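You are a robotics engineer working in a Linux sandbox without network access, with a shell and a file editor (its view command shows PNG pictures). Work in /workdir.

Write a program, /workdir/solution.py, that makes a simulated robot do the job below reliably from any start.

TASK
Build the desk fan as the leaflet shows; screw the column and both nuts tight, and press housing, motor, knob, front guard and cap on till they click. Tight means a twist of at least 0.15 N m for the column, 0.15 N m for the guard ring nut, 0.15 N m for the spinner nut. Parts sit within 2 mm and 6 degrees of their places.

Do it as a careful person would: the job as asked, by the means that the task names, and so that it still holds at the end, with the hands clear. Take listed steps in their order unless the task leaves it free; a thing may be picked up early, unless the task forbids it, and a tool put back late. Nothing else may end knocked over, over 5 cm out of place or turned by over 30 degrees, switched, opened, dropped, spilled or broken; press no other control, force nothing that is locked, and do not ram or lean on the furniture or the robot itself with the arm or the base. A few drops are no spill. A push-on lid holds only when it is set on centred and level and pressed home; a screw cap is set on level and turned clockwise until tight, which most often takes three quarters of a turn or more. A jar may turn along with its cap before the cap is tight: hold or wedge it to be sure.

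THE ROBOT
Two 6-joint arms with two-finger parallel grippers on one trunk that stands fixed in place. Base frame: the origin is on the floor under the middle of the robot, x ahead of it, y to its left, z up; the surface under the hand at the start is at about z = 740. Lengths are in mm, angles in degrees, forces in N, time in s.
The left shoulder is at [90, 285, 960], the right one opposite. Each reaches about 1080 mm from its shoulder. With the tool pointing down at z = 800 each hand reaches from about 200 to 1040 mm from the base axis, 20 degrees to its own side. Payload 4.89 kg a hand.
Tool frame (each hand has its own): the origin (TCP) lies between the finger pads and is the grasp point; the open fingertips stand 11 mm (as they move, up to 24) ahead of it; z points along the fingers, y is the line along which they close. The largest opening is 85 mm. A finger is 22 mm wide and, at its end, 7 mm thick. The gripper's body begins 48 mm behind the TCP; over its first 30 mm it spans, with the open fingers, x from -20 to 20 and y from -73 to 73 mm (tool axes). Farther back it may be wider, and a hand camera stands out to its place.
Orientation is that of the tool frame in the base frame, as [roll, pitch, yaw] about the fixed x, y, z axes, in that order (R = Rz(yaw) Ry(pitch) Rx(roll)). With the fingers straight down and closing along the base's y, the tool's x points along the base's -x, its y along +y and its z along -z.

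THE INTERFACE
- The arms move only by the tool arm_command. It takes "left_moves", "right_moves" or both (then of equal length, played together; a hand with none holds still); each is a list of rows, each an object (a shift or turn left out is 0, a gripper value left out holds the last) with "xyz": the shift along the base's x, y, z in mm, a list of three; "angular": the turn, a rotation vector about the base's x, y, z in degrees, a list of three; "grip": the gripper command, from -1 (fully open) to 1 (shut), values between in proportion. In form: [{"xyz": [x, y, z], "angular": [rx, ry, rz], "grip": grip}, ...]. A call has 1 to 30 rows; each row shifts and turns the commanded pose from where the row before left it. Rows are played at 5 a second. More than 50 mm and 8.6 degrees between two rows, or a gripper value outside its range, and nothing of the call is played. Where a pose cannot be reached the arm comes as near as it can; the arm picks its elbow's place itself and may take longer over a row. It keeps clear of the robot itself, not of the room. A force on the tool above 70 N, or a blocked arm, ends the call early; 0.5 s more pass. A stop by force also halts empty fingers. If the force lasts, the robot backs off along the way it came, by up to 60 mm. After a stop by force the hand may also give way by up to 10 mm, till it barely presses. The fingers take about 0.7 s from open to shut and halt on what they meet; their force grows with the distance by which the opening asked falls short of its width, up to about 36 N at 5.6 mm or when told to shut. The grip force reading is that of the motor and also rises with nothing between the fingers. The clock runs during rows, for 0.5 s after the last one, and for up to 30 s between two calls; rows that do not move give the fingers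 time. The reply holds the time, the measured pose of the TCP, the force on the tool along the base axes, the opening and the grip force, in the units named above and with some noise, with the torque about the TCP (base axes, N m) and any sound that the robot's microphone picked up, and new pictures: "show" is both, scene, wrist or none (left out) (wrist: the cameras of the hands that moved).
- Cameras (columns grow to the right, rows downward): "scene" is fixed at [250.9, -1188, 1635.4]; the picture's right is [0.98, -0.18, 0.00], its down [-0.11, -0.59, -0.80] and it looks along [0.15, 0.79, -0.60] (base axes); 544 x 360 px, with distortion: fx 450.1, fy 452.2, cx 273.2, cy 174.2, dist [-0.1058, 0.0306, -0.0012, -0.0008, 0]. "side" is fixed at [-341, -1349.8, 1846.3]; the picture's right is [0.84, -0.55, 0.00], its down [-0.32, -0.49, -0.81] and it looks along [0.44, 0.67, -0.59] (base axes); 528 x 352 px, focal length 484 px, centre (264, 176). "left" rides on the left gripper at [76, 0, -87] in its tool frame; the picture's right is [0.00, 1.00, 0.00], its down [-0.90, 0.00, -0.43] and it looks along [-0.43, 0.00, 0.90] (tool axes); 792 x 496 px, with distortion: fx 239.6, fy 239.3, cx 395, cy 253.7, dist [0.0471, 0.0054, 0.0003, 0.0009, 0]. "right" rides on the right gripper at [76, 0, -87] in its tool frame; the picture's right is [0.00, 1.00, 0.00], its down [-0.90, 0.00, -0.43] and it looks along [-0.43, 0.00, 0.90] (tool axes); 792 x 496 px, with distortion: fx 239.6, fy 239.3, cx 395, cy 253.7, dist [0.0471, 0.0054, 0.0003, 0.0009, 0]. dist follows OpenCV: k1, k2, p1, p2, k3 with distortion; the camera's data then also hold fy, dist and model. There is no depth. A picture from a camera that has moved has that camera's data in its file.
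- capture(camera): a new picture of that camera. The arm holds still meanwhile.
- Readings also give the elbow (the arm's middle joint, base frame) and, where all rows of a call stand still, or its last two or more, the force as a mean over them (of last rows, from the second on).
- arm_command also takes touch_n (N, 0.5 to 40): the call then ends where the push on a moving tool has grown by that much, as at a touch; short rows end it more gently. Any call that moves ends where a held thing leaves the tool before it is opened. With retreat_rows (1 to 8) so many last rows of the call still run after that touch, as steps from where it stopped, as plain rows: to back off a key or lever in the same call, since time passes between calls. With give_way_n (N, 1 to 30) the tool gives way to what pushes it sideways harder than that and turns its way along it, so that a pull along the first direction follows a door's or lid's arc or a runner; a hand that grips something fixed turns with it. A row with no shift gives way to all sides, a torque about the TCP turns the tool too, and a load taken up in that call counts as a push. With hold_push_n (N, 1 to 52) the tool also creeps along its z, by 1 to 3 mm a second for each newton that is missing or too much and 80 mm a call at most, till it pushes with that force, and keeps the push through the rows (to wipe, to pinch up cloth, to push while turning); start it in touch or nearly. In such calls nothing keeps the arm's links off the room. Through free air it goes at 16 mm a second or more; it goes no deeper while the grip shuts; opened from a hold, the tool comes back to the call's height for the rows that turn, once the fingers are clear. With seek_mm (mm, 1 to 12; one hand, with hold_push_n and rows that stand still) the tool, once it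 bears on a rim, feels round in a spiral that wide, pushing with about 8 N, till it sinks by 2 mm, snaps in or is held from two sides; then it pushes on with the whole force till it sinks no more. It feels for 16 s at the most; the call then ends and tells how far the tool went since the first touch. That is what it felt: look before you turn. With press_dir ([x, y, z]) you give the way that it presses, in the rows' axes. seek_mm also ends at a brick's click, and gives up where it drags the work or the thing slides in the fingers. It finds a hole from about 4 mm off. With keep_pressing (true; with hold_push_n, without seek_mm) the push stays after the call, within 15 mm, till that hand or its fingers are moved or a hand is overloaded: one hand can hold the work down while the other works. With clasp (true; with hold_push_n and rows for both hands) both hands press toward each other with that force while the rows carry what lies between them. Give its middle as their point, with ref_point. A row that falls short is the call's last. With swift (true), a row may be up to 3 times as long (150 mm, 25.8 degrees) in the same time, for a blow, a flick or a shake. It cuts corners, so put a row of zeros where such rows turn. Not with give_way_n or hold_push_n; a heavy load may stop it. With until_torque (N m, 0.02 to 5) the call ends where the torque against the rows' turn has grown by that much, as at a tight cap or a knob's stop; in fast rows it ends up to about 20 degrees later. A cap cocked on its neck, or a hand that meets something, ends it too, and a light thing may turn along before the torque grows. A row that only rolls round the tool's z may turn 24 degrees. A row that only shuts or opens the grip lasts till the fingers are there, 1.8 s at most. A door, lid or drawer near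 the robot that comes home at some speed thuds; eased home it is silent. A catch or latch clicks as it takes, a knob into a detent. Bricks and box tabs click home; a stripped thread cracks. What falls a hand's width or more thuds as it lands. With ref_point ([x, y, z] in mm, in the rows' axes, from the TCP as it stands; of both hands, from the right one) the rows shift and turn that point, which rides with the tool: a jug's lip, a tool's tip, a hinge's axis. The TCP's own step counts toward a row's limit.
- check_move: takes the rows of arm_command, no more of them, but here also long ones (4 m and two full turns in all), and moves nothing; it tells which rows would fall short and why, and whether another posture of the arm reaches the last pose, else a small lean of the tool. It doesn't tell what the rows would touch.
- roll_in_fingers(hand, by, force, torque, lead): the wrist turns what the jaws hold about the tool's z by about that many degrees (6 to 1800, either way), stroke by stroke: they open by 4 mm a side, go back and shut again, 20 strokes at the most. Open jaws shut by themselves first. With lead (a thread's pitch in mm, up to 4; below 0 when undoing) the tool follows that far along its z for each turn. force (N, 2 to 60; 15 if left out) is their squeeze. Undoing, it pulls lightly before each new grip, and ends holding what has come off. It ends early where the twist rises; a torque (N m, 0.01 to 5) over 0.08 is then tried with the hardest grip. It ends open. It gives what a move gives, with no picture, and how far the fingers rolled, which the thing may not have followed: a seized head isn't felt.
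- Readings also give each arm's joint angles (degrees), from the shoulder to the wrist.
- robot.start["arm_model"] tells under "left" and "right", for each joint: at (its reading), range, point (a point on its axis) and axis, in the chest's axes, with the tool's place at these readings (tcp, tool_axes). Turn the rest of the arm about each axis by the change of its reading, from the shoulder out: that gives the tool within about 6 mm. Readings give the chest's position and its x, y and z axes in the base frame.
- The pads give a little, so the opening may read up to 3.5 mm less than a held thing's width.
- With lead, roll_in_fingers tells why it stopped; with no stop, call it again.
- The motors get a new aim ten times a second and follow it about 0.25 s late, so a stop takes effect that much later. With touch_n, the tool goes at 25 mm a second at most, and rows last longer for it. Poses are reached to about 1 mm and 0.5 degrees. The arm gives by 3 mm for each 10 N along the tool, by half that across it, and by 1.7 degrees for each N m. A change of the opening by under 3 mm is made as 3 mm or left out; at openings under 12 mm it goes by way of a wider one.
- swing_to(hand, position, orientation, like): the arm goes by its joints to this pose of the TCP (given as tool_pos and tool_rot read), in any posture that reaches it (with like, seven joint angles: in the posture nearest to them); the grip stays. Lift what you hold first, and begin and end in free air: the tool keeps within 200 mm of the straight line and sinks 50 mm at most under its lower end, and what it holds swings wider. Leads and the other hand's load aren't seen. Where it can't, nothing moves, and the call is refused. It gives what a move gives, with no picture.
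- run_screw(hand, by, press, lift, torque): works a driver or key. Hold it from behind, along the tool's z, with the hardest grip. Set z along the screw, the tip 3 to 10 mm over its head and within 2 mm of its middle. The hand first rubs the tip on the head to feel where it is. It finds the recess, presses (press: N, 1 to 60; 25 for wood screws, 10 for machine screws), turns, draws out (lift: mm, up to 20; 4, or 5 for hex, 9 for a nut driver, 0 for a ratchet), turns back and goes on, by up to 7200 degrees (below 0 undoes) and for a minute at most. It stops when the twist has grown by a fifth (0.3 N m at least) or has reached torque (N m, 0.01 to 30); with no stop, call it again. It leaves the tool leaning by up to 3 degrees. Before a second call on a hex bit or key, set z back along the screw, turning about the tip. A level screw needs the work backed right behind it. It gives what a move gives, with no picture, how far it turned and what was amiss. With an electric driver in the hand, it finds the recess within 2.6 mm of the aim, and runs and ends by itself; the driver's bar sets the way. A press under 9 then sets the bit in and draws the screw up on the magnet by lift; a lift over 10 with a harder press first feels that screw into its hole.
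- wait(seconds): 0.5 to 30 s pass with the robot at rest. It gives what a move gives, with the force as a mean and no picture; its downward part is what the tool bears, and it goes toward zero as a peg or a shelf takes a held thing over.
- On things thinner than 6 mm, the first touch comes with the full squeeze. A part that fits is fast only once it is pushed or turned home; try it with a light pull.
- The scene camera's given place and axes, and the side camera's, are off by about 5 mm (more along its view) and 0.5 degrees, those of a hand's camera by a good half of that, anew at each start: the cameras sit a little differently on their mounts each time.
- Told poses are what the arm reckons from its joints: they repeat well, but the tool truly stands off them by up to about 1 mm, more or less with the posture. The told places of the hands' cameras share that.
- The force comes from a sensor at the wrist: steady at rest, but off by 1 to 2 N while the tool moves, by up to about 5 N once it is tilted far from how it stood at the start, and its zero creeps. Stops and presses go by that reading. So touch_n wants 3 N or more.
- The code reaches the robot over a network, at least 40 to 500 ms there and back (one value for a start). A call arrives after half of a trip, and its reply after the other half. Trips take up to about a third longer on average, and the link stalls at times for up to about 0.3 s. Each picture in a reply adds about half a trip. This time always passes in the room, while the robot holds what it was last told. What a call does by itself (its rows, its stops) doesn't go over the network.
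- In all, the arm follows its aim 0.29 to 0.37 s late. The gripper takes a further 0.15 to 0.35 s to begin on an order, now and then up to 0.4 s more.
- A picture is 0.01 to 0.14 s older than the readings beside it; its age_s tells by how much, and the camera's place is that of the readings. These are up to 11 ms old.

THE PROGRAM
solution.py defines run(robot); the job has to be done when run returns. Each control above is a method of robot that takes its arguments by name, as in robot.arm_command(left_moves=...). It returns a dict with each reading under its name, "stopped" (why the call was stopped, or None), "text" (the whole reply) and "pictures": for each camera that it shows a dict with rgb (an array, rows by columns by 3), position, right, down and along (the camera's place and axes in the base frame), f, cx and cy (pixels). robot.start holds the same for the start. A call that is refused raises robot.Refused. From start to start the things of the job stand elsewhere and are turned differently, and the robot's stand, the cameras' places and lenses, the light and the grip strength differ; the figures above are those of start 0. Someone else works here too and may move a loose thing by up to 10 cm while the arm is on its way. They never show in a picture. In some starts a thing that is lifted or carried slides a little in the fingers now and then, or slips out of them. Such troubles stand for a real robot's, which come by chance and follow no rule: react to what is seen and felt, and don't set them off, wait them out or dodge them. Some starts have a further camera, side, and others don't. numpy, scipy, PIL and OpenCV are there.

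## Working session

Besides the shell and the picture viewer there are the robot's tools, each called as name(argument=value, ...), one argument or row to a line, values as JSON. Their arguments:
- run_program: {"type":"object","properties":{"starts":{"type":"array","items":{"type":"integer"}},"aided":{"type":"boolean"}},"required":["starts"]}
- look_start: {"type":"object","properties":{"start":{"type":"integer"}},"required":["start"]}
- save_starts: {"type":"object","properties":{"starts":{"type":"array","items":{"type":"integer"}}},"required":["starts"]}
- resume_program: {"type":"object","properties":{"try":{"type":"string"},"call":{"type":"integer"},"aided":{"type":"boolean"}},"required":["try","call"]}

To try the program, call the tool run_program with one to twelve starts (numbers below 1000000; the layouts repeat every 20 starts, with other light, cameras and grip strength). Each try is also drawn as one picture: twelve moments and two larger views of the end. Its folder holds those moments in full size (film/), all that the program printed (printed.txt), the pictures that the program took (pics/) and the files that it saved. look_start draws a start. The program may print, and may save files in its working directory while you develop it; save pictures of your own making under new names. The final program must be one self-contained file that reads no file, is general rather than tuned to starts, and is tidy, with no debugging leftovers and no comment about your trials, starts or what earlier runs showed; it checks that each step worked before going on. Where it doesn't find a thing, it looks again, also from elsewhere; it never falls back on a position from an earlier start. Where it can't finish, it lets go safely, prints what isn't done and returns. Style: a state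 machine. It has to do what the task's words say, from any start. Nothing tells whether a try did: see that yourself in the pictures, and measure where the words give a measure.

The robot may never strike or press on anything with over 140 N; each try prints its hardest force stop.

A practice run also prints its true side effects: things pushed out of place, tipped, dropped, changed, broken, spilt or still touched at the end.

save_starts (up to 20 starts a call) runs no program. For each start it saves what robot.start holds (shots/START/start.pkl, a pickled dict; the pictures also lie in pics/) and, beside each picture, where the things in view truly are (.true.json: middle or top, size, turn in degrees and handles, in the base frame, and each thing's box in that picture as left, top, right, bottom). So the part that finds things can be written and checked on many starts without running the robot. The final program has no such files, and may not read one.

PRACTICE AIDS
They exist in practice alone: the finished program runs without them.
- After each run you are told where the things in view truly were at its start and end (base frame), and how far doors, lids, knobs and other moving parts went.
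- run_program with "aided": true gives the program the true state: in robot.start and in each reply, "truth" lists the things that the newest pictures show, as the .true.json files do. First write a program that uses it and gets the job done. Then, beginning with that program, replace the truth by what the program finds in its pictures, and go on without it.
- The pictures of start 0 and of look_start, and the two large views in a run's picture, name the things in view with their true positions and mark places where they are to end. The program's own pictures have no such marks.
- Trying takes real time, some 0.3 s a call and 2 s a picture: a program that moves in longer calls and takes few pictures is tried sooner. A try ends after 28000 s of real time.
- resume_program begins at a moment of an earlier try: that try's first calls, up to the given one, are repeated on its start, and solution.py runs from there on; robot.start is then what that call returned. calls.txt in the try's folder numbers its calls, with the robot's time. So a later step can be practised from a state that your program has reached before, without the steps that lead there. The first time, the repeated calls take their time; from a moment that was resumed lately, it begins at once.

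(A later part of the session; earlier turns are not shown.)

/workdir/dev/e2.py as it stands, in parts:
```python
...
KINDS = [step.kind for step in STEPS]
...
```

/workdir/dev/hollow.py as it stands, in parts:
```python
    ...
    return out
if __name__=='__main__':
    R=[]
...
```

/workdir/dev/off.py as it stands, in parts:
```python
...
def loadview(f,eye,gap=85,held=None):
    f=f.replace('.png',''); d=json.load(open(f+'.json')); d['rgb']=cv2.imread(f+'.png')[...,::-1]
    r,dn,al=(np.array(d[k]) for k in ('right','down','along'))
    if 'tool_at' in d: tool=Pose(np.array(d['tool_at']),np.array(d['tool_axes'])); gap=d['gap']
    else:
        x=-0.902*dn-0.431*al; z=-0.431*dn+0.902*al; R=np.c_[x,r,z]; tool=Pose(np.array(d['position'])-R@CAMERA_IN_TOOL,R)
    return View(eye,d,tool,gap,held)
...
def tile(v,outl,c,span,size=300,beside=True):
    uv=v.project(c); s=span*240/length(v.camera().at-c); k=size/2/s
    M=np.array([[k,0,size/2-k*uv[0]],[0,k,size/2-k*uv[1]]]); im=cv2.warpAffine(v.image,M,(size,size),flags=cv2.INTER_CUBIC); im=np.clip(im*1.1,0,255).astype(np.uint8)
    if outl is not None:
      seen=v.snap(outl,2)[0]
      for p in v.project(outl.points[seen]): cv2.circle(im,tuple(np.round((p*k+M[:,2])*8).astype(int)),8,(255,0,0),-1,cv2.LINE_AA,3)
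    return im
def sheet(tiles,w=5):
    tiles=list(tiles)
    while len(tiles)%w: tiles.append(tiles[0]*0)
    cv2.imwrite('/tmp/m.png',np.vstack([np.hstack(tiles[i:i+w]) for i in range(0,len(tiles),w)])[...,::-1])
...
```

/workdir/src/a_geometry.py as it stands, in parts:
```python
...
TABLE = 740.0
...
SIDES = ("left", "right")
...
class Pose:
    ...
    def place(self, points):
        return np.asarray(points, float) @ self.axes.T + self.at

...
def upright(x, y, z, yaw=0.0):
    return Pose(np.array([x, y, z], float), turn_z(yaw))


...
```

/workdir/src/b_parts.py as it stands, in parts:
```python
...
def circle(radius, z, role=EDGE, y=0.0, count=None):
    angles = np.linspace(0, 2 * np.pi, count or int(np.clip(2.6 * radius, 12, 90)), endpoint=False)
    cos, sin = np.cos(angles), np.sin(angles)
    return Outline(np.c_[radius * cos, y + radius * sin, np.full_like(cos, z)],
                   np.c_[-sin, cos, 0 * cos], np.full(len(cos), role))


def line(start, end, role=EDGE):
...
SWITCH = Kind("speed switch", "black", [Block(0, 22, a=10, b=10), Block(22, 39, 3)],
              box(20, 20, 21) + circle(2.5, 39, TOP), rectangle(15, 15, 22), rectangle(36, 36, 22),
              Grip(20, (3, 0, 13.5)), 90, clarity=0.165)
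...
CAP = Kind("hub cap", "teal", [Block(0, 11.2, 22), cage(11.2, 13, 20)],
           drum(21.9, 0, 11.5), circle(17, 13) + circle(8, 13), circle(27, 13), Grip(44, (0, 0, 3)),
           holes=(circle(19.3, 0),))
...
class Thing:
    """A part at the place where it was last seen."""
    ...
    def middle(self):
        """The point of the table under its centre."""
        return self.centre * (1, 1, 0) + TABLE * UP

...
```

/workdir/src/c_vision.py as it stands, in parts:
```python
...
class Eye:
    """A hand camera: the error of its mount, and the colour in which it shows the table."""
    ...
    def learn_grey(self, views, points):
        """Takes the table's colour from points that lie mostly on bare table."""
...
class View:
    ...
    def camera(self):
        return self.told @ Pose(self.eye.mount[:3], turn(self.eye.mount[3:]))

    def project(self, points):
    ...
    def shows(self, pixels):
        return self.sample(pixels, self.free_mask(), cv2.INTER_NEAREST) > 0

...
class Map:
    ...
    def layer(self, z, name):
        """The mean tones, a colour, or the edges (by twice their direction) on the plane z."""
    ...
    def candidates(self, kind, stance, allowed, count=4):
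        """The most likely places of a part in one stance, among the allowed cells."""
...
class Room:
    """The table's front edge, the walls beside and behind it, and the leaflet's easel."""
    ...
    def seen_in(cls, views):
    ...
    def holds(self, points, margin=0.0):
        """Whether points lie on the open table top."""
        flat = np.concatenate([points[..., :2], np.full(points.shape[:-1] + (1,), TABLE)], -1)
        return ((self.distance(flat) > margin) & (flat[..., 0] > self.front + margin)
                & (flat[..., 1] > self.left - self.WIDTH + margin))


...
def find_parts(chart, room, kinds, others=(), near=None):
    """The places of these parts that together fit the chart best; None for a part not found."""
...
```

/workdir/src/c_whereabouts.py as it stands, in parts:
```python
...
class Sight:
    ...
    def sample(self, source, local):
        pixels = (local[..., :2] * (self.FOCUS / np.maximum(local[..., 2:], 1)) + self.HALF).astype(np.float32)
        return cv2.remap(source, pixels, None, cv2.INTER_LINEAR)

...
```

View /tmp/a.png

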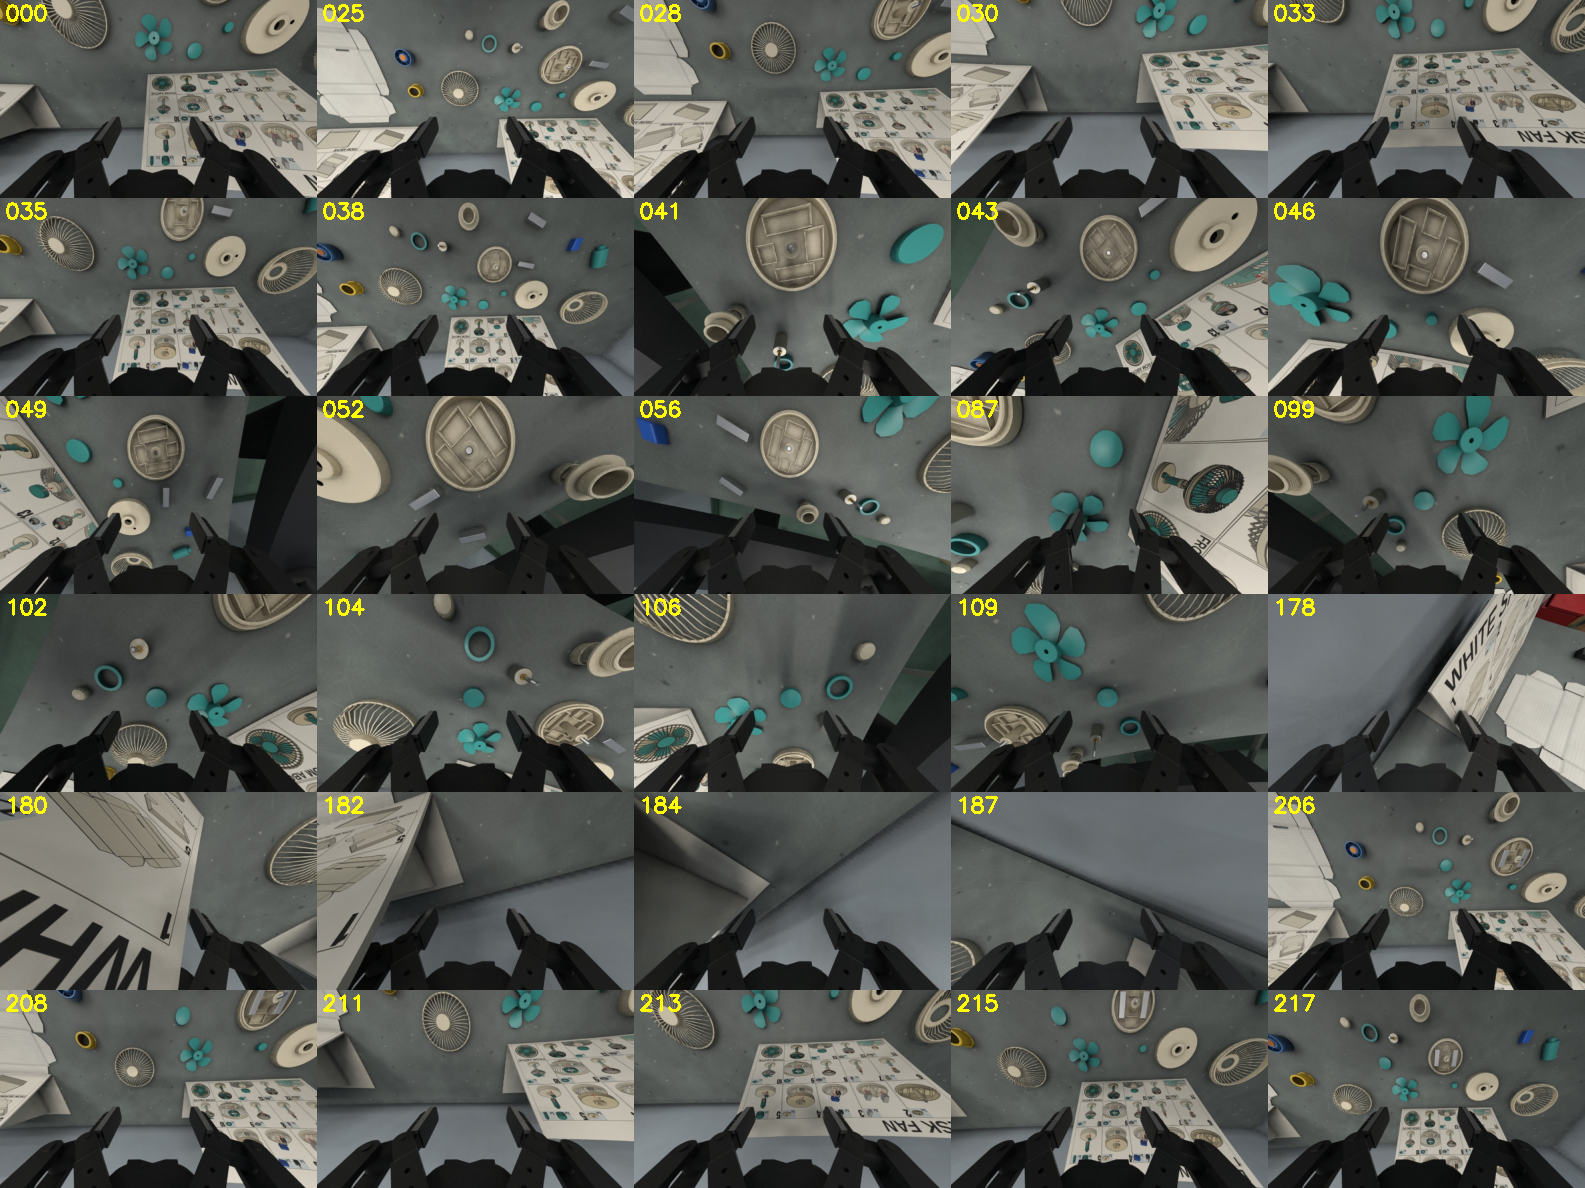

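```bash
cd /workdir && sed -n 1860,2130p solution.py; cat dev/off.py
```

```text
            self.back_out(arm)
            raise Setback(f"the {arm.side} hand has no free way")
        arm.trail[-2:] = route[1:]
        if length(goal.at - arm.pose.at) > 3 or length(rotation_vector(goal.axes @ arm.pose.axes.T)) > 2:
            arm.settle(goal, 1.0)

    def back_out(self, arm):
        """Takes the hand a good way back as it has come, so far as that is still free."""
        way, trail, bench = [arm.pose], arm.trail[::-1], self.bench
        for pose in trail:
            between = [pose.shifted(share * (way[-1].at - pose.at)) for share in (0, 0.25, 0.5, 0.75)]
            postures = arm.postures([*way, pose], spare=-1)
            if (length(way[-1].at - arm.pose.at) > 250 or length(way[-1].at - pose.at) > 250 or not postures
                    or bench.hand_clearance(between, arm.gap, arm.load) < -4
                    or not bench.links_are_clear(arm, postures, -4)):
                break
            way.append(pose)
        arm.trail = trail[len(way) - 1:][::-1] + [way[-1]] * 2
        arm.follow(way, 30)

    def park(self, arm):
        if length(arm.park.at - arm.pose.at) > 10:
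            self.travel(arm, [arm.park])
        arm.trail = []

    def make_room_for(self, arm):
        for other in self.arms:
            if other is not arm:
                self.park(other)

    def make_ready_to_look(self, arm):
        self.make_room_for(arm)
        arm.open(FULL_GAP)
        if arm.trail and not self.bench.route(arm, arm.park):
            self.back_out(arm)

    def survey(self):
        """Pictures of the whole table from above, by both hands."""
        views = []
        for arm in self.arms:
            self.make_ready_to_look(arm)
            for x, y in self.SURVEY:
                place = fingers_down((x, arm.outward * y, self.SURVEY_HEIGHT), 0)
                if self.bench.hand_clearance([place], FULL_GAP) > 10 and self.bench.route(arm, place):
                    self.travel(arm, [place])
                    views.append(arm.look())
        return views

    def take_stock(self, views):
        """Finds the fan and the loose parts."""
        bench, kinds = self.bench, KINDS[self.done:]
        chart = bench.room.chart(views)
        if self.calibrated:
            fan, = find_parts(chart, bench.room, [bench.fan.kind], near=bench.fan.middle)
            if fan and self.fan_is_lost:
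                bench.fan = fan
            loose = find_parts(chart, bench.room, kinds, [bench.fan])
        else:
            bench.fan, *loose = find_parts(chart, bench.room, [fan_after(0)] + kinds)
        bench.loose, self.fan_seen_by = list(filter(None, loose)), None
        self.fan_is_lost = self.stock_is_stale = False
        if bench.fan is None:
            raise Setback("the fan's base is not to be seen")

    def calibrate(self, arm):
        """Corrects the camera's mount from views of the base at several turns of the wrist."""
        self.make_room_for(arm)
        fan = self.bench.fan
        bearing = np.degrees(np.arctan2(*(fan.middle - arm.points[0])[1::-1]))
        views = [self.look_down(arm, fan, bearing + yaw, distance)
                 for yaw, distance in zip(range(-150, 151, 60), (150, 230) * 3)]
        trials = []
        for depth in (0, -6, 6, -12, 12):
            arm.eye.mount = np.array([0.0, 0, depth, 0, 0, 0])
            trials.append((arm.eye.mount, [(view, found) for view in views if (found := locate(view, fan, 20))]))
        arm.eye.mount, finds = max(trials, key=lambda trial: sum(found.score for _, found in trial[1]))
        views, starts = [view for view, _ in finds], [found.pose for _, found in finds]
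        if (len(finds) < 4
                or fit_outline(views, fan.kind.outline, starts[0], (6, 4, 2, 1.5), arm.eye, starts).support < 0.5):
            arm.eye.mount = np.zeros(6)
            raise Setback("the fan's base is not where it was")

    def sweep(self, views, kind):
        """Searches the views of the whole table for a part in any pose; gives the finds, the best first."""
        bench, found = self.bench, []
        for x, y in product(np.arange(90, 600, 200), np.arange(100, Room.WIDTH, 205)):
            spot = np.array([bench.room.front + x, bench.room.left - y, TABLE + 15])
            nearest = sorted(views, key=lambda view: length(view.camera().at - spot))[:4]
            found.append(self.find_part(nearest, kind, spot))
        return sorted(filter(None, found), key=lambda thing: -thing.score)

    def find_faint_parts(self, views):
        """Searches the views more closely for the parts that the stock shows only faintly."""
        for faint in [thing for thing in self.bench.loose if thing.score < 0.15]:
            self.bench.loose.remove(faint)
            found = next((thing for thing in self.sweep(views, faint.kind) if thing.score > 0.55), faint)
            self.bench.loose.append(replace(found, studied=False))

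    def look_down(self, arm, thing, yaw, distance=145.0):
        heights = thing.kind.outline.points[:, 2]
        spot = thing.middle + max(heights.mean(), np.percentile(heights, 80)) * UP
        self.travel(arm, self.bench.outlooks(arm, spot, yaw, distance))
        return arm.look()

    def look_round(self, spot):
        """Views of a spot from all round."""
        views, distance, (first, second) = [], 195 + 0.6 * self.sought.reach, self.arms_for(spot)
        at_work = first.pose.at[2] > 1150 > second.pose.at[2] and abs(spot[1]) < 150
        for arm in (second, first) if at_work else (first, second):
            self.make_ready_to_look(arm)
            bearing = np.degrees(np.arctan2(*(spot - arm.points[0])[1::-1]))
            for yaw in np.linspace(-140, 140, 5)[::1 if wrap(yaw_of(arm.pose) - bearing) < 0 else -1]:
                for pose in islice(self.bench.outlooks(arm, spot, bearing + yaw, distance, 27, 40), 0, 12, 3):
                    if self.bench.route(arm, pose):
                        self.travel(arm, [pose])
                        views.append(arm.look())
                        break
            if len(views) > 2:
                break
        return views

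    def find_part(self, views, kind, spot):
        """A part of this kind as the views show it near the spot, or None."""
        bench, step = self.bench, self.step
        finder = Finder(views, kind, spot, bench.room, bench.things(bench.suspects) + self.phantoms)
        found = [finder.find()]
        if kind is step.kind and length((self.seat.at - spot)[:2]) < Finder.RANGE:
            seats = [self.seat.raised(rise) for rise in np.linspace(0, step.entry - step.home, 8)]
            found += [thing for thing in finder.try_seats(seats) if self.rise_in_seat(thing) is not None]
        return max(filter(None, found), key=lambda thing: thing.score, default=None)

    def examine(self, arm, thing, yaw):
        """The upright thing as the hand's camera sees it from straight above, and that view."""
        misses = 0
        for _ in range(4):
            view = self.look_down(arm, thing, yaw + 100 * misses)
            found = locate(view, thing)
            if found and length(found.middle - thing.middle) < 6:
                return found, view
            thing, misses = found or thing, misses + (found is None)
            if misses == 2:
                break
        raise Setback(f"the {thing.kind.name} is not where it was")

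    def examine_fan(self, arm, yaw):
        """Measures the fan's place; looks from higher up where it has been moved."""
        bench = self.bench
        try:
            return self.examine(arm, bench.fan, yaw)[0]
        except Setback:
            self.fan_is_lost = True
            found = locate(self.look_down(arm, bench.fan, yaw, 250), bench.fan, 115)
            if found is None:
                raise
        bench.fan = found
        found, self.fan_is_lost = self.examine(arm, found, yaw)[0], False
        return found

    def twist_in_seat(self, thing):
        return wrap(thing.yaw - Thing(thing.kind, self.seat).yaw, thing.kind.period) if thing.kind.period else 0.0

    def rise_in_seat(self, thing):
        """How far above its home the step's part sits in its seat; None if it is elsewhere or askew."""
        step, offset = self.step, thing.centre - self.seat.place(thing.kind.centre)
        slack = 2 if self.fixed and step.fixing != "lay" else 1
        inside = thing.kind is step.kind and length(offset[:2]) < 3 * slack and offset[2] < step.entry - step.home
        return offset[2] if inside and thing.tilt < 9 * slack and abs(self.twist_in_seat(thing)) < 12 else None

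    def first_plan(self, thing, arms):
        return next(self.bench.plans(thing, self.step, arms), None)

    def height_of_load(self):
        return (self.plan.arm.pose @ self.plan.load.held).at[2] - TABLE

    def is_fast(self, arm):
        """Whether the held part stays in the fan under a light pull."""
        arm.unload()
        pull = -arm.send([{"xyz": [0, 0, 2.2]}, {}, {}, {}])[arm.side + "_force"][2]
        arm.send([{"xyz": [0, 0, -2.2 + max(pull, 0) / 3.2]}])
        return pull > 3

    def wind_back(self):
        """Lets go of the nut, turns the wrist back as far as is free, and grips again."""
        arm, load, grip = self.plan.arm, self.plan.load, self.step.kind.grip
        nut = arm.pose @ load.held
        arm.unload()
        arm.open(load.width + 10)
        arm.send([{"angular": [0, 0, 20]}] * (self.bench.free_turn(arm, 1) // 20) + [{}])
        arm.settle(fingers_down(nut.at + (grip.tips[2] + tip_ahead(grip.width)) * UP, yaw_of(arm.pose)), 0.6)
        arm.shut_on(load)
        load.held = upright(0, 0, arm.pose.at[2] - nut.at[2]) @ Pose(np.zeros(3), load.held.axes)

    def turn_on(self, pace, push, torque):
        """One clockwise stroke; gives whether the twist grew to torque."""
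        arm = self.plan.arm
        rows = [{"angular": [0, 0, -pace]}] * min(self.bench.free_turn(arm, -1) // pace, 30)
        return bool(rows and arm.send(rows, hold_push_n=push, until_torque=torque)["stopped"])

    def set_down(self, arm, aside):
        """Puts the held part on the table, to be studied there."""
        put = aside.pose @ arm.load.held.inverse()
        self.travel(arm, [put.raised(12)])
        arm.feel([put.raised(-6)], 2.5, 4)
        if arm.pose.at[2] > put.at[2] + 11:
            self.bench.room.strangers.append(Thing(STRANGER, upright(*aside.middle)))
            raise Setback("the place on the table is not free")
        arm.unload()
        arm.open(arm.load.width + 14)
        arm.follow([backed_off(arm.pose, 50)], 20)
        return self.look_for([aside.centre], aside.kind)

    # -- states

    def set_up(self):
        """Learns the room, each camera's mount, and where the parts are."""
        self.bench = Bench(self.arms)
        for arm in self.arms:
            arm.follow([arm.pose.raised(max(self.SURVEY_HEIGHT + 20 - arm.pose.at[2], 0))])
        views = self.survey()
        room = self.bench.room = Room.seen_in(views)
        table = np.array(list(product(np.arange(30, 400, 12) + room.front, range(-450, 450, 12), [TABLE])))
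        for arm in self.arms:
            arm.eye.learn_grey([view for view in views if view.eye is arm.eye], table)
        self.take_stock(views)
        for arm in self.arms[::-1]:
            self.calibrate(arm)
        self.take_stock(views)
        self.find_faint_parts(views)
        self.calibrated = True
        return self.choose

    def search(self):
        """Looks the whole table over again."""
        bench, kind, views = self.bench, self.sought, self.survey()
        self.take_stock(views)
        supposed = [thing for thing in bench.loose if thing.kind is kind]
        if len(supposed) == KINDS[self.done:].count(kind):
            bench.loose.remove(supposed[0])
        self.find_faint_parts(views)
        found = list(filter(None, [self.likeliest, *self.sweep(views, kind)[:4]]))
        self.searched, self.likeliest = True, None
        for spot in [thing.centre for thing in found] + [self.seat.at + 15 * UP]:
            if all(length(spot - lead) > 40 for lead in self.leads):
                self.leads.append(spot)
        return self.study

    def study(self):
        """Looks from all round at a place where the part may be, to learn how it lies."""
        kind = self.sought
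        if self.leads and not (self.fan_is_lost or self.stock_is_stale):
            spot = self.leads.pop(0)
            thing = self.find_part(self.look_round(spot), kind, spot)
            if thing and length(thing.centre - spot) > 60:
                thing = self.find_part(self.look_round(thing.centre), kind, thing.centre)
            self.likeliest = max(filter(None, (thing, self.likeliest)), key=lambda thing: thing.score, default=None)
            if thing is None or thing.score < Finder.SURE:
                return self.study
        elif not self.searched:
            return self.search
        if self.likeliest is None:
            raise Setback(f"the {kind.name} is not to be found")
        self.bench.loose.insert(0, self.likeliest)
        self.bench.suspects = []
        return self.choose

    def choose(self):
        """Picks the next part of the leaflet, or first one that is too near to the fan."""
        if self.done == len(STEPS):
            return self.finish
        bench = self.bench
        thing = next((thing for thing in bench.loose if thing.kind is self.step.kind), None)
import sys,glob,json,time,pickle; sys.path.insert(0,'/workdir/dev')
import numpy as np,cv2
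from lay import layout
src=''.join(open(f).read() for f in sorted(glob.glob('/workdir/src/[a-y]_*.py')))
import types
S=types.ModuleType('S'); sys.modules['S']=S; exec(compile(src,'S','exec'),S.__dict__); globals().update({k:v for k,v in S.__dict__.items() if not k.startswith('__')})
TN={'fan':'desk fan base','motor':'desk fan motor'}; BASE=fan_after(0); ALLK=[BASE]+KINDS
def loadview(f,eye,gap=85,held=None):
    f=f.replace('.png',''); d=json.load(open(f+'.json')); d['rgb']=cv2.imread(f+'.png')[...,::-1]
    r,dn,al=(np.array(d[k]) for k in ('right','down','along'))
    if 'tool_at' in d: tool=Pose(np.array(d['tool_at']),np.array(d['tool_axes'])); gap=d['gap']
    else:
        x=-0.902*dn-0.431*al; z=-0.431*dn+0.902*al; R=np.c_[x,r,z]; tool=Pose(np.array(d['position'])-R@CAMERA_IN_TOOL,R)
    return View(eye,d,tool,gap,held)
def survey(k):
    D=glob.glob(f'/workdir/runs/01[89]_start{k}')[0]; eyes={h:Eye() for h in SIDES}; V=[]
    for h in SIDES:
        v=[loadview(f,eyes[h]) for f in sorted(glob.glob(f'{D}/sv*_{h}.png'))]; V+=v
    room=Room.seen_in(V); pts=np.array([(room.front+x,y,TABLE) for x in range(30,400,12) for y in range(-450,450,12)],float)
    for e in eyes.values(): e.learn_grey([v for v in V if v.eye is e],pts)
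    return eyes,V,room
KN={k.name:k for k in ALLK}
def lv(D,n):
    f=f'{D}/v{n:03d}'; d=json.load(open(f+'.json')); e=Eye(); e.mount=np.array(d['mount']); e.grey=np.array(d['grey'])
    load=d['load'] and Load(KN[d['load'][0]],Pose(np.array(d['load'][1]),np.array(d['load'][2])),0)
    v=loadview(f,e,held=load); v.d=d; return v
def tile(v,outl,c,span,size=300,beside=True):
    uv=v.project(c); s=span*240/length(v.camera().at-c); k=size/2/s
    M=np.array([[k,0,size/2-k*uv[0]],[0,k,size/2-k*uv[1]]]); im=cv2.warpAffine(v.image,M,(size,size),flags=cv2.INTER_CUBIC); im=np.clip(im*1.1,0,255).astype(np.uint8)
    if outl is not None:
      seen=v.snap(outl,2)[0]
      for p in v.project(outl.points[seen]): cv2.circle(im,tuple(np.round((p*k+M[:,2])*8).astype(int)),8,(255,0,0),-1,cv2.LINE_AA,3)
    return im
def sheet(tiles,w=5):
    tiles=list(tiles)
    while len(tiles)%w: tiles.append(tiles[0]*0)
    cv2.imwrite('/tmp/m.png',np.vstack([np.hstack(tiles[i:i+w]) for i in range(0,len(tiles),w)])[...,::-1])
def cases(pre='024',kind=''):
    import re
    for f in sum([sorted(glob.glob(f'/workdir/runs/{p}*/case_*.pkl')) for p in pre.split(',')],[]):
        c=pickle.load(open(f,'rb'))
        if re.search(kind,c['kind']) and c['truth']:
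            c['D']=f.rsplit('/',1)[0]; c['id']=f.split('/')[-2].replace('_start','s')+':'+f[-7:-4]; c['t']=min(c['truth'],key=lambda t:length(np.subtract(t['centre'][:2],c['spot'][:2]))); yield c
def case_world(c):
    K=dict(KN); K.update({k.name:k for k in (STRANGER,fan_after(c['done'] if not c['id'].startswith('024') else 0))}); un=lambda p:Thing(K[p[0]],Pose(p[1],p[2])); r=c['room']
    room=Room(r[0],r[1],Pose(r[2],r[3]),220.,[un(p) for p in r[4]]); return [lv(c['D'],n) for n in c['views']],room,[un(c['fan'])]+[un(p) for p in c['loose']]+room.strangers
```

```bash
cd /workdir/dev && cat > oe.py <<'EOF'
from off import *
def sv(k):
    D=glob.glob(f'/workdir/runs/0[45][97]_start{k}')[0]; eyes={h:Eye() for h in SIDES}; V=[]
    for h in SIDES:
        V+=[loadview(f,eyes[h]) for f in sorted(glob.glob(f'{D}/pics/*_{h}.png'))[1:7]]
    room=Room.seen_in(V); pts=np.array([(room.front+x,y,TABLE) for x in range(30,400,12) for y in range(-450,450,12)],float)
    for e in eyes.values(): e.learn_grey([v for v in V if v.eye is e],pts)
    return eyes,V,room
if __name__=='__main__':
  tiles=[]
  for k in range(200,220):
    eyes,V,room=sv(k)
    print(k,room.front,room.left,room.easel.at.round(),round(Thing(CAP,room.easel).yaw,1),'right',room.left-1230)
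    ys=np.arange(-250,-1050,-2.5); xs=np.arange(room.front+720,room.front-30,-2.5)
    P=np.stack([*np.meshgrid(xs,ys,indexing='ij'),np.full((len(xs),len(ys)),TABLE)],-1)
    best=np.zeros(P.shape[:2]); im=np.zeros(P.shape,np.float32)
    for v in V[6:9]:
        px=v.project(P); ok=v.shows(px); o=v.camera().at-P; w=ok/np.linalg.norm(o,axis=-1)
        m=w>best; im[m]=v.sample(px)[m]; best[m]=w[m]
    im=np.clip(im,0,255).astype(np.uint8).copy()
    pt=lambda x,y:(int((ys[0]-y)/2.5),int((xs[0]-x)/2.5))
    cv2.line(im,pt(room.front,room.left-1230),pt(room.front+660,room.left-1230),(255,0,0),1)
    cv2.line(im,pt(room.easel.at[0],-250),pt(room.easel.at[0],-1050),(0,255,0),1)
    cv2.putText(im,str(k),(5,20),0,0.7,(255,255,0),2); tiles.append(im)
  sheet(tiles,5)
EOF
python3 oe.py
```

```text
200 247.5 605.0 [639.  15. 740.] -4.0 right -625.0
201 522.5 642.5 [975.  28. 740.] -1.0 right -587.5
202 425.0 597.5 [846. -55. 740.] 4.0 right -632.5
203 425.0 600.0 [859. -48. 740.] -4.5 right -630.0
204 425.0 595.0 [870. -12. 740.] 0.0 right -635.0
205 522.5 600.0 [967. -10. 740.] -1.5 right -630.0
206 522.5 592.5 [937.  -8. 740.] -4.0 right -637.5
207 522.5 602.5 [938.  55. 740.] -5.5 right -627.5
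208 522.5 652.5 [978.  92. 740.] 0.0 right -577.5
209 525.0 590.0 [973.   8. 740.] -1.0 right -640.0
210 472.5 597.5 [919. -18. 740.] -2.0 right -632.5
211 520.0 595.0 [968. -12. 740.] 1.0 right -635.0
212 420.0 602.5 [852. -35. 740.] -0.5 right -627.5
213 522.5 597.5 [966. -78. 740.] 2.5 right -632.5
214 425.0 590.0 [862. -22. 740.] -2.0 right -640.0
215 247.5 597.5 [633. -10. 740.] 1.5 right -632.5
216 470.0 697.5 [899.  75. 740.] -3.0 right -532.5
217 467.5 602.5 [913. -48. 740.] 1.0 right -627.5
218 425.0 597.5 [862.  60. 740.] -4.0 right -632.5
219 422.5 597.5 [ 854. -135.  740.] 0.5 right -632.5
```

View /tmp/m.png

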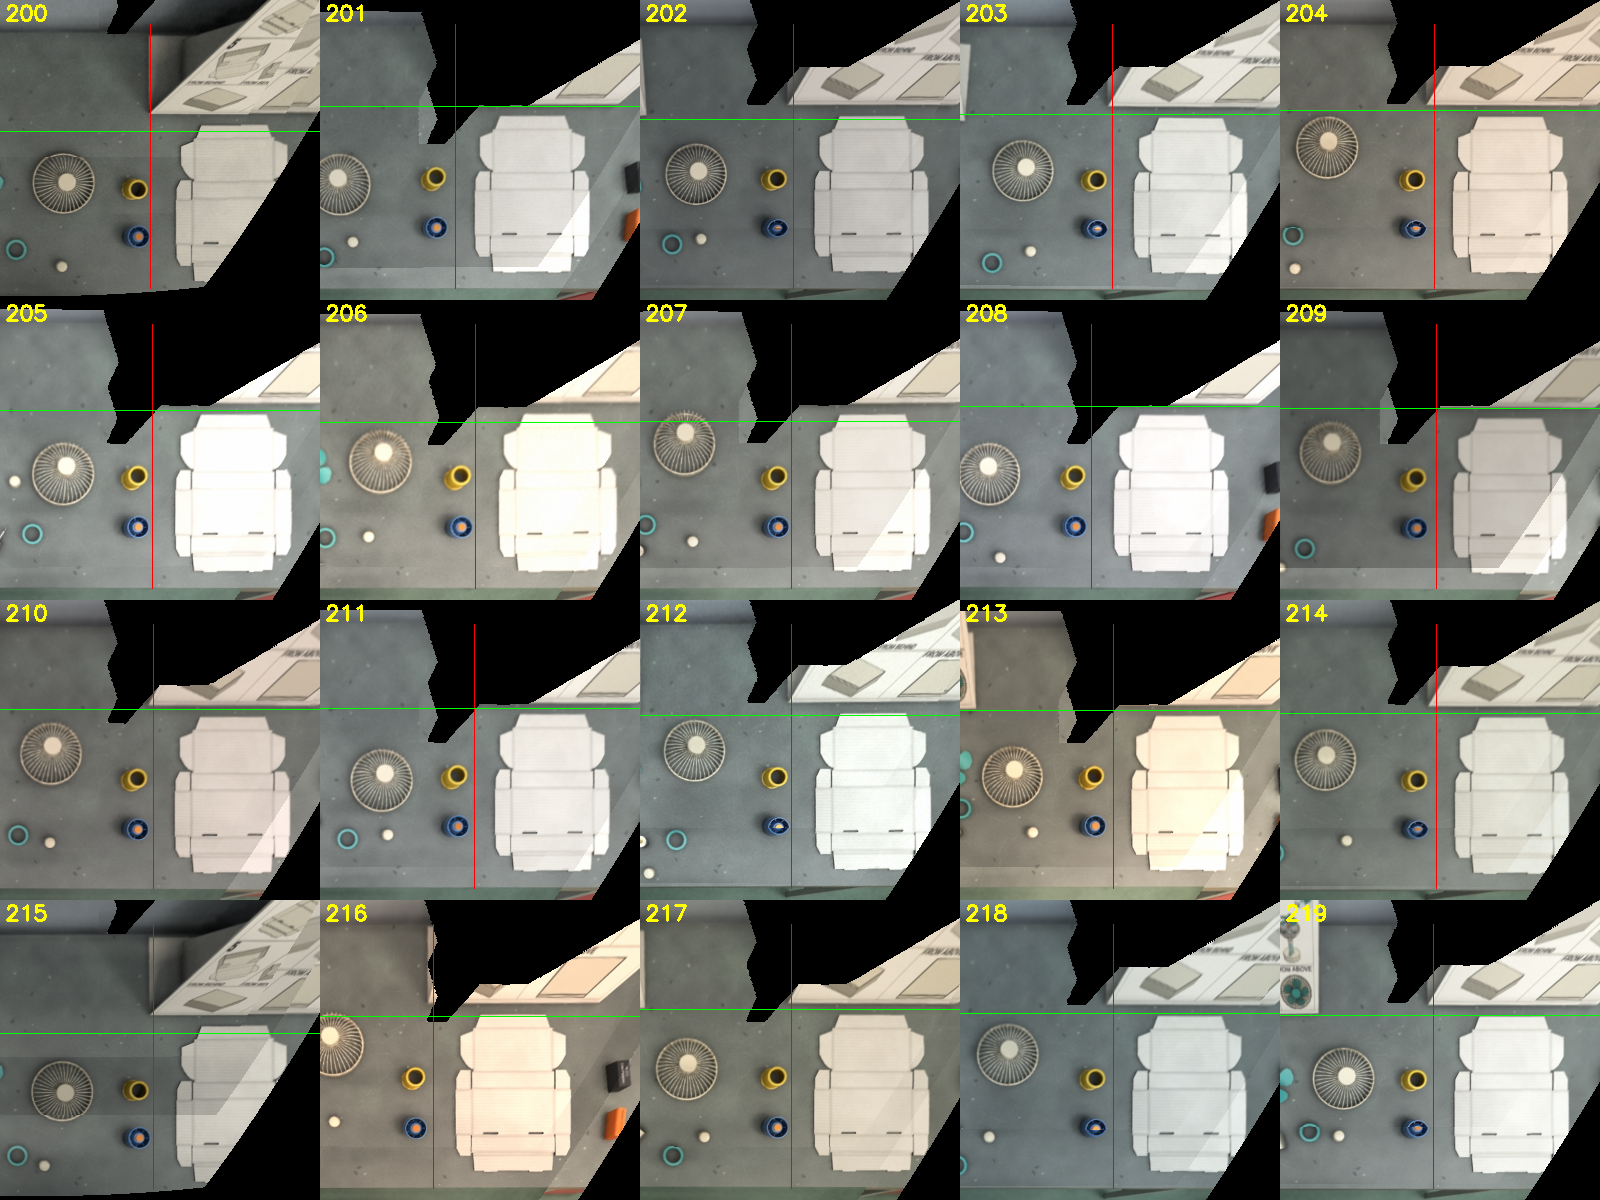

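```bash
cd /workdir/dev && cat > oe2.py <<'EOF'
from oe import *
eyes,V,room=sv(215)
print([t.middle.round() for t in room.strangers])
chart=room.chart(V)
for t in find_parts(chart,room,[BASE]+KINDS):
    print(t and (t.kind.name,t.middle.round(),round(t.score,2)))
allowed = room.holds(chart.grid, 5.0) & chart.layer(TABLE, "known")
for t in chart.candidates(SWITCH,SWITCH.stances[0],allowed): print(t.middle.round(),round(t.score,2))
tl=[tile(v,None,np.array([274,362,750.]),70) for v in V[:6]]
# overlay of the neighbour's easel
tl2=[]
for v in V[6:9]:
    im=np.clip(v.image,0,255).astype(np.uint8).copy()
    e=upright(room.front+450,room.left-1230+10-220,TABLE)
    c=e.place([(0,220,0),(0,-220,0),(155,-220,268),(155,220,268),(0,220,0)])
    pts=np.vstack([np.linspace(a,b,30) for a,b in zip(c,c[1:])])
    for p in v.project(pts):
        if abs(p).max()<3000: cv2.circle(im,tuple(p.astype(int)),1,(255,0,0),-1)
    tl2.append(im[:400,:500])
top=np.hstack(tl[:5])
cv2.imwrite('/tmp/m.png',np.vstack([top,np.hstack(tl2)])[...,::-1])
for k in range(200,220):
    eyes,V,room=sv(k); print(k,[(t.middle-(room.front,room.left,740)).round()[:2].tolist() for t in room.strangers])
EOF
python3 oe2.py
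```

```text
[array([ 492., -568.,  740.]), array([ 373., -579.,  740.])]
('fan', array([406., -38., 740.]), 0.4)
('ballast weight', array([282.,  74., 740.]), 0.81)
('ballast weight', array([402.,  74., 740.]), 0.74)
('speed switch', array([272., 362., 740.]), 0.12)
('battery pack', array([346., 214., 740.]), 0.61)
('base cover', array([522., 122., 740.]), 0.37)
('speed knob', array([514.,  12., 740.]), 0.49)
('column', array([384., 302., 740.]), 0.42)
('motor housing', array([ 278., -126.,  740.]), 0.77)
('motor', array([ 346., -212.,  740.]), 0.74)
('rear guard', array([574., 322., 740.]), 0.77)
('guard ring nut', array([ 330., -294.,  740.]), 0.7)
('propeller', array([ 536., -200.,  740.]), 0.5)
('spinner nut', array([ 308., -360.,  740.]), 0.8)
('front guard', array([ 490., -402.,  740.]), 0.69)
('hub cap', array([570., -72., 740.]), 0.61)
[ 494. -576.  740.] 0.15
[272. 362. 740.] 0.12
[ 324. -290.  740.] 0.07
[ 880. -598.  740.] 0.06
200 [[246.0, -1172.0], [128.0, -1182.0]]
201 [[263.0, -1158.0], [149.0, -1168.0]]
202 [[266.0, -1162.0], [150.0, -1172.0]]
203 [[265.0, -1164.0]]
204 [[266.0, -1155.0], [148.0, -1166.0]]
205 [[266.0, -1164.0], [152.0, -1176.0]]
206 [[265.0, -1164.0], [152.0, -1176.0]]
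207 [[265.0, -1166.0], [151.0, -1179.0]]
208 [[266.0, -1167.0], [152.0, -1176.0]]
209 [[260.0, -1152.0], [147.0, -1163.0]]
210 [[263.0, -1162.0], [148.0, -1173.0]]
211 [[266.0, -1159.0], [153.0, -1171.0]]
212 [[272.0, -1168.0], [155.0, -1179.0]]
213 [[265.0, -1156.0], [153.0, -1167.0]]
214 [[264.0, -1155.0]]
215 [[244.0, -1166.0], [125.0, -1176.0]]
216 [[266.0, -1168.0], [152.0, -1175.0]]
217 [[268.0, -1166.0], [153.0, -1177.0]]
218 [[269.0, -1158.0], [151.0, -1169.0]]
219 [[267.0, -1161.0]]
```

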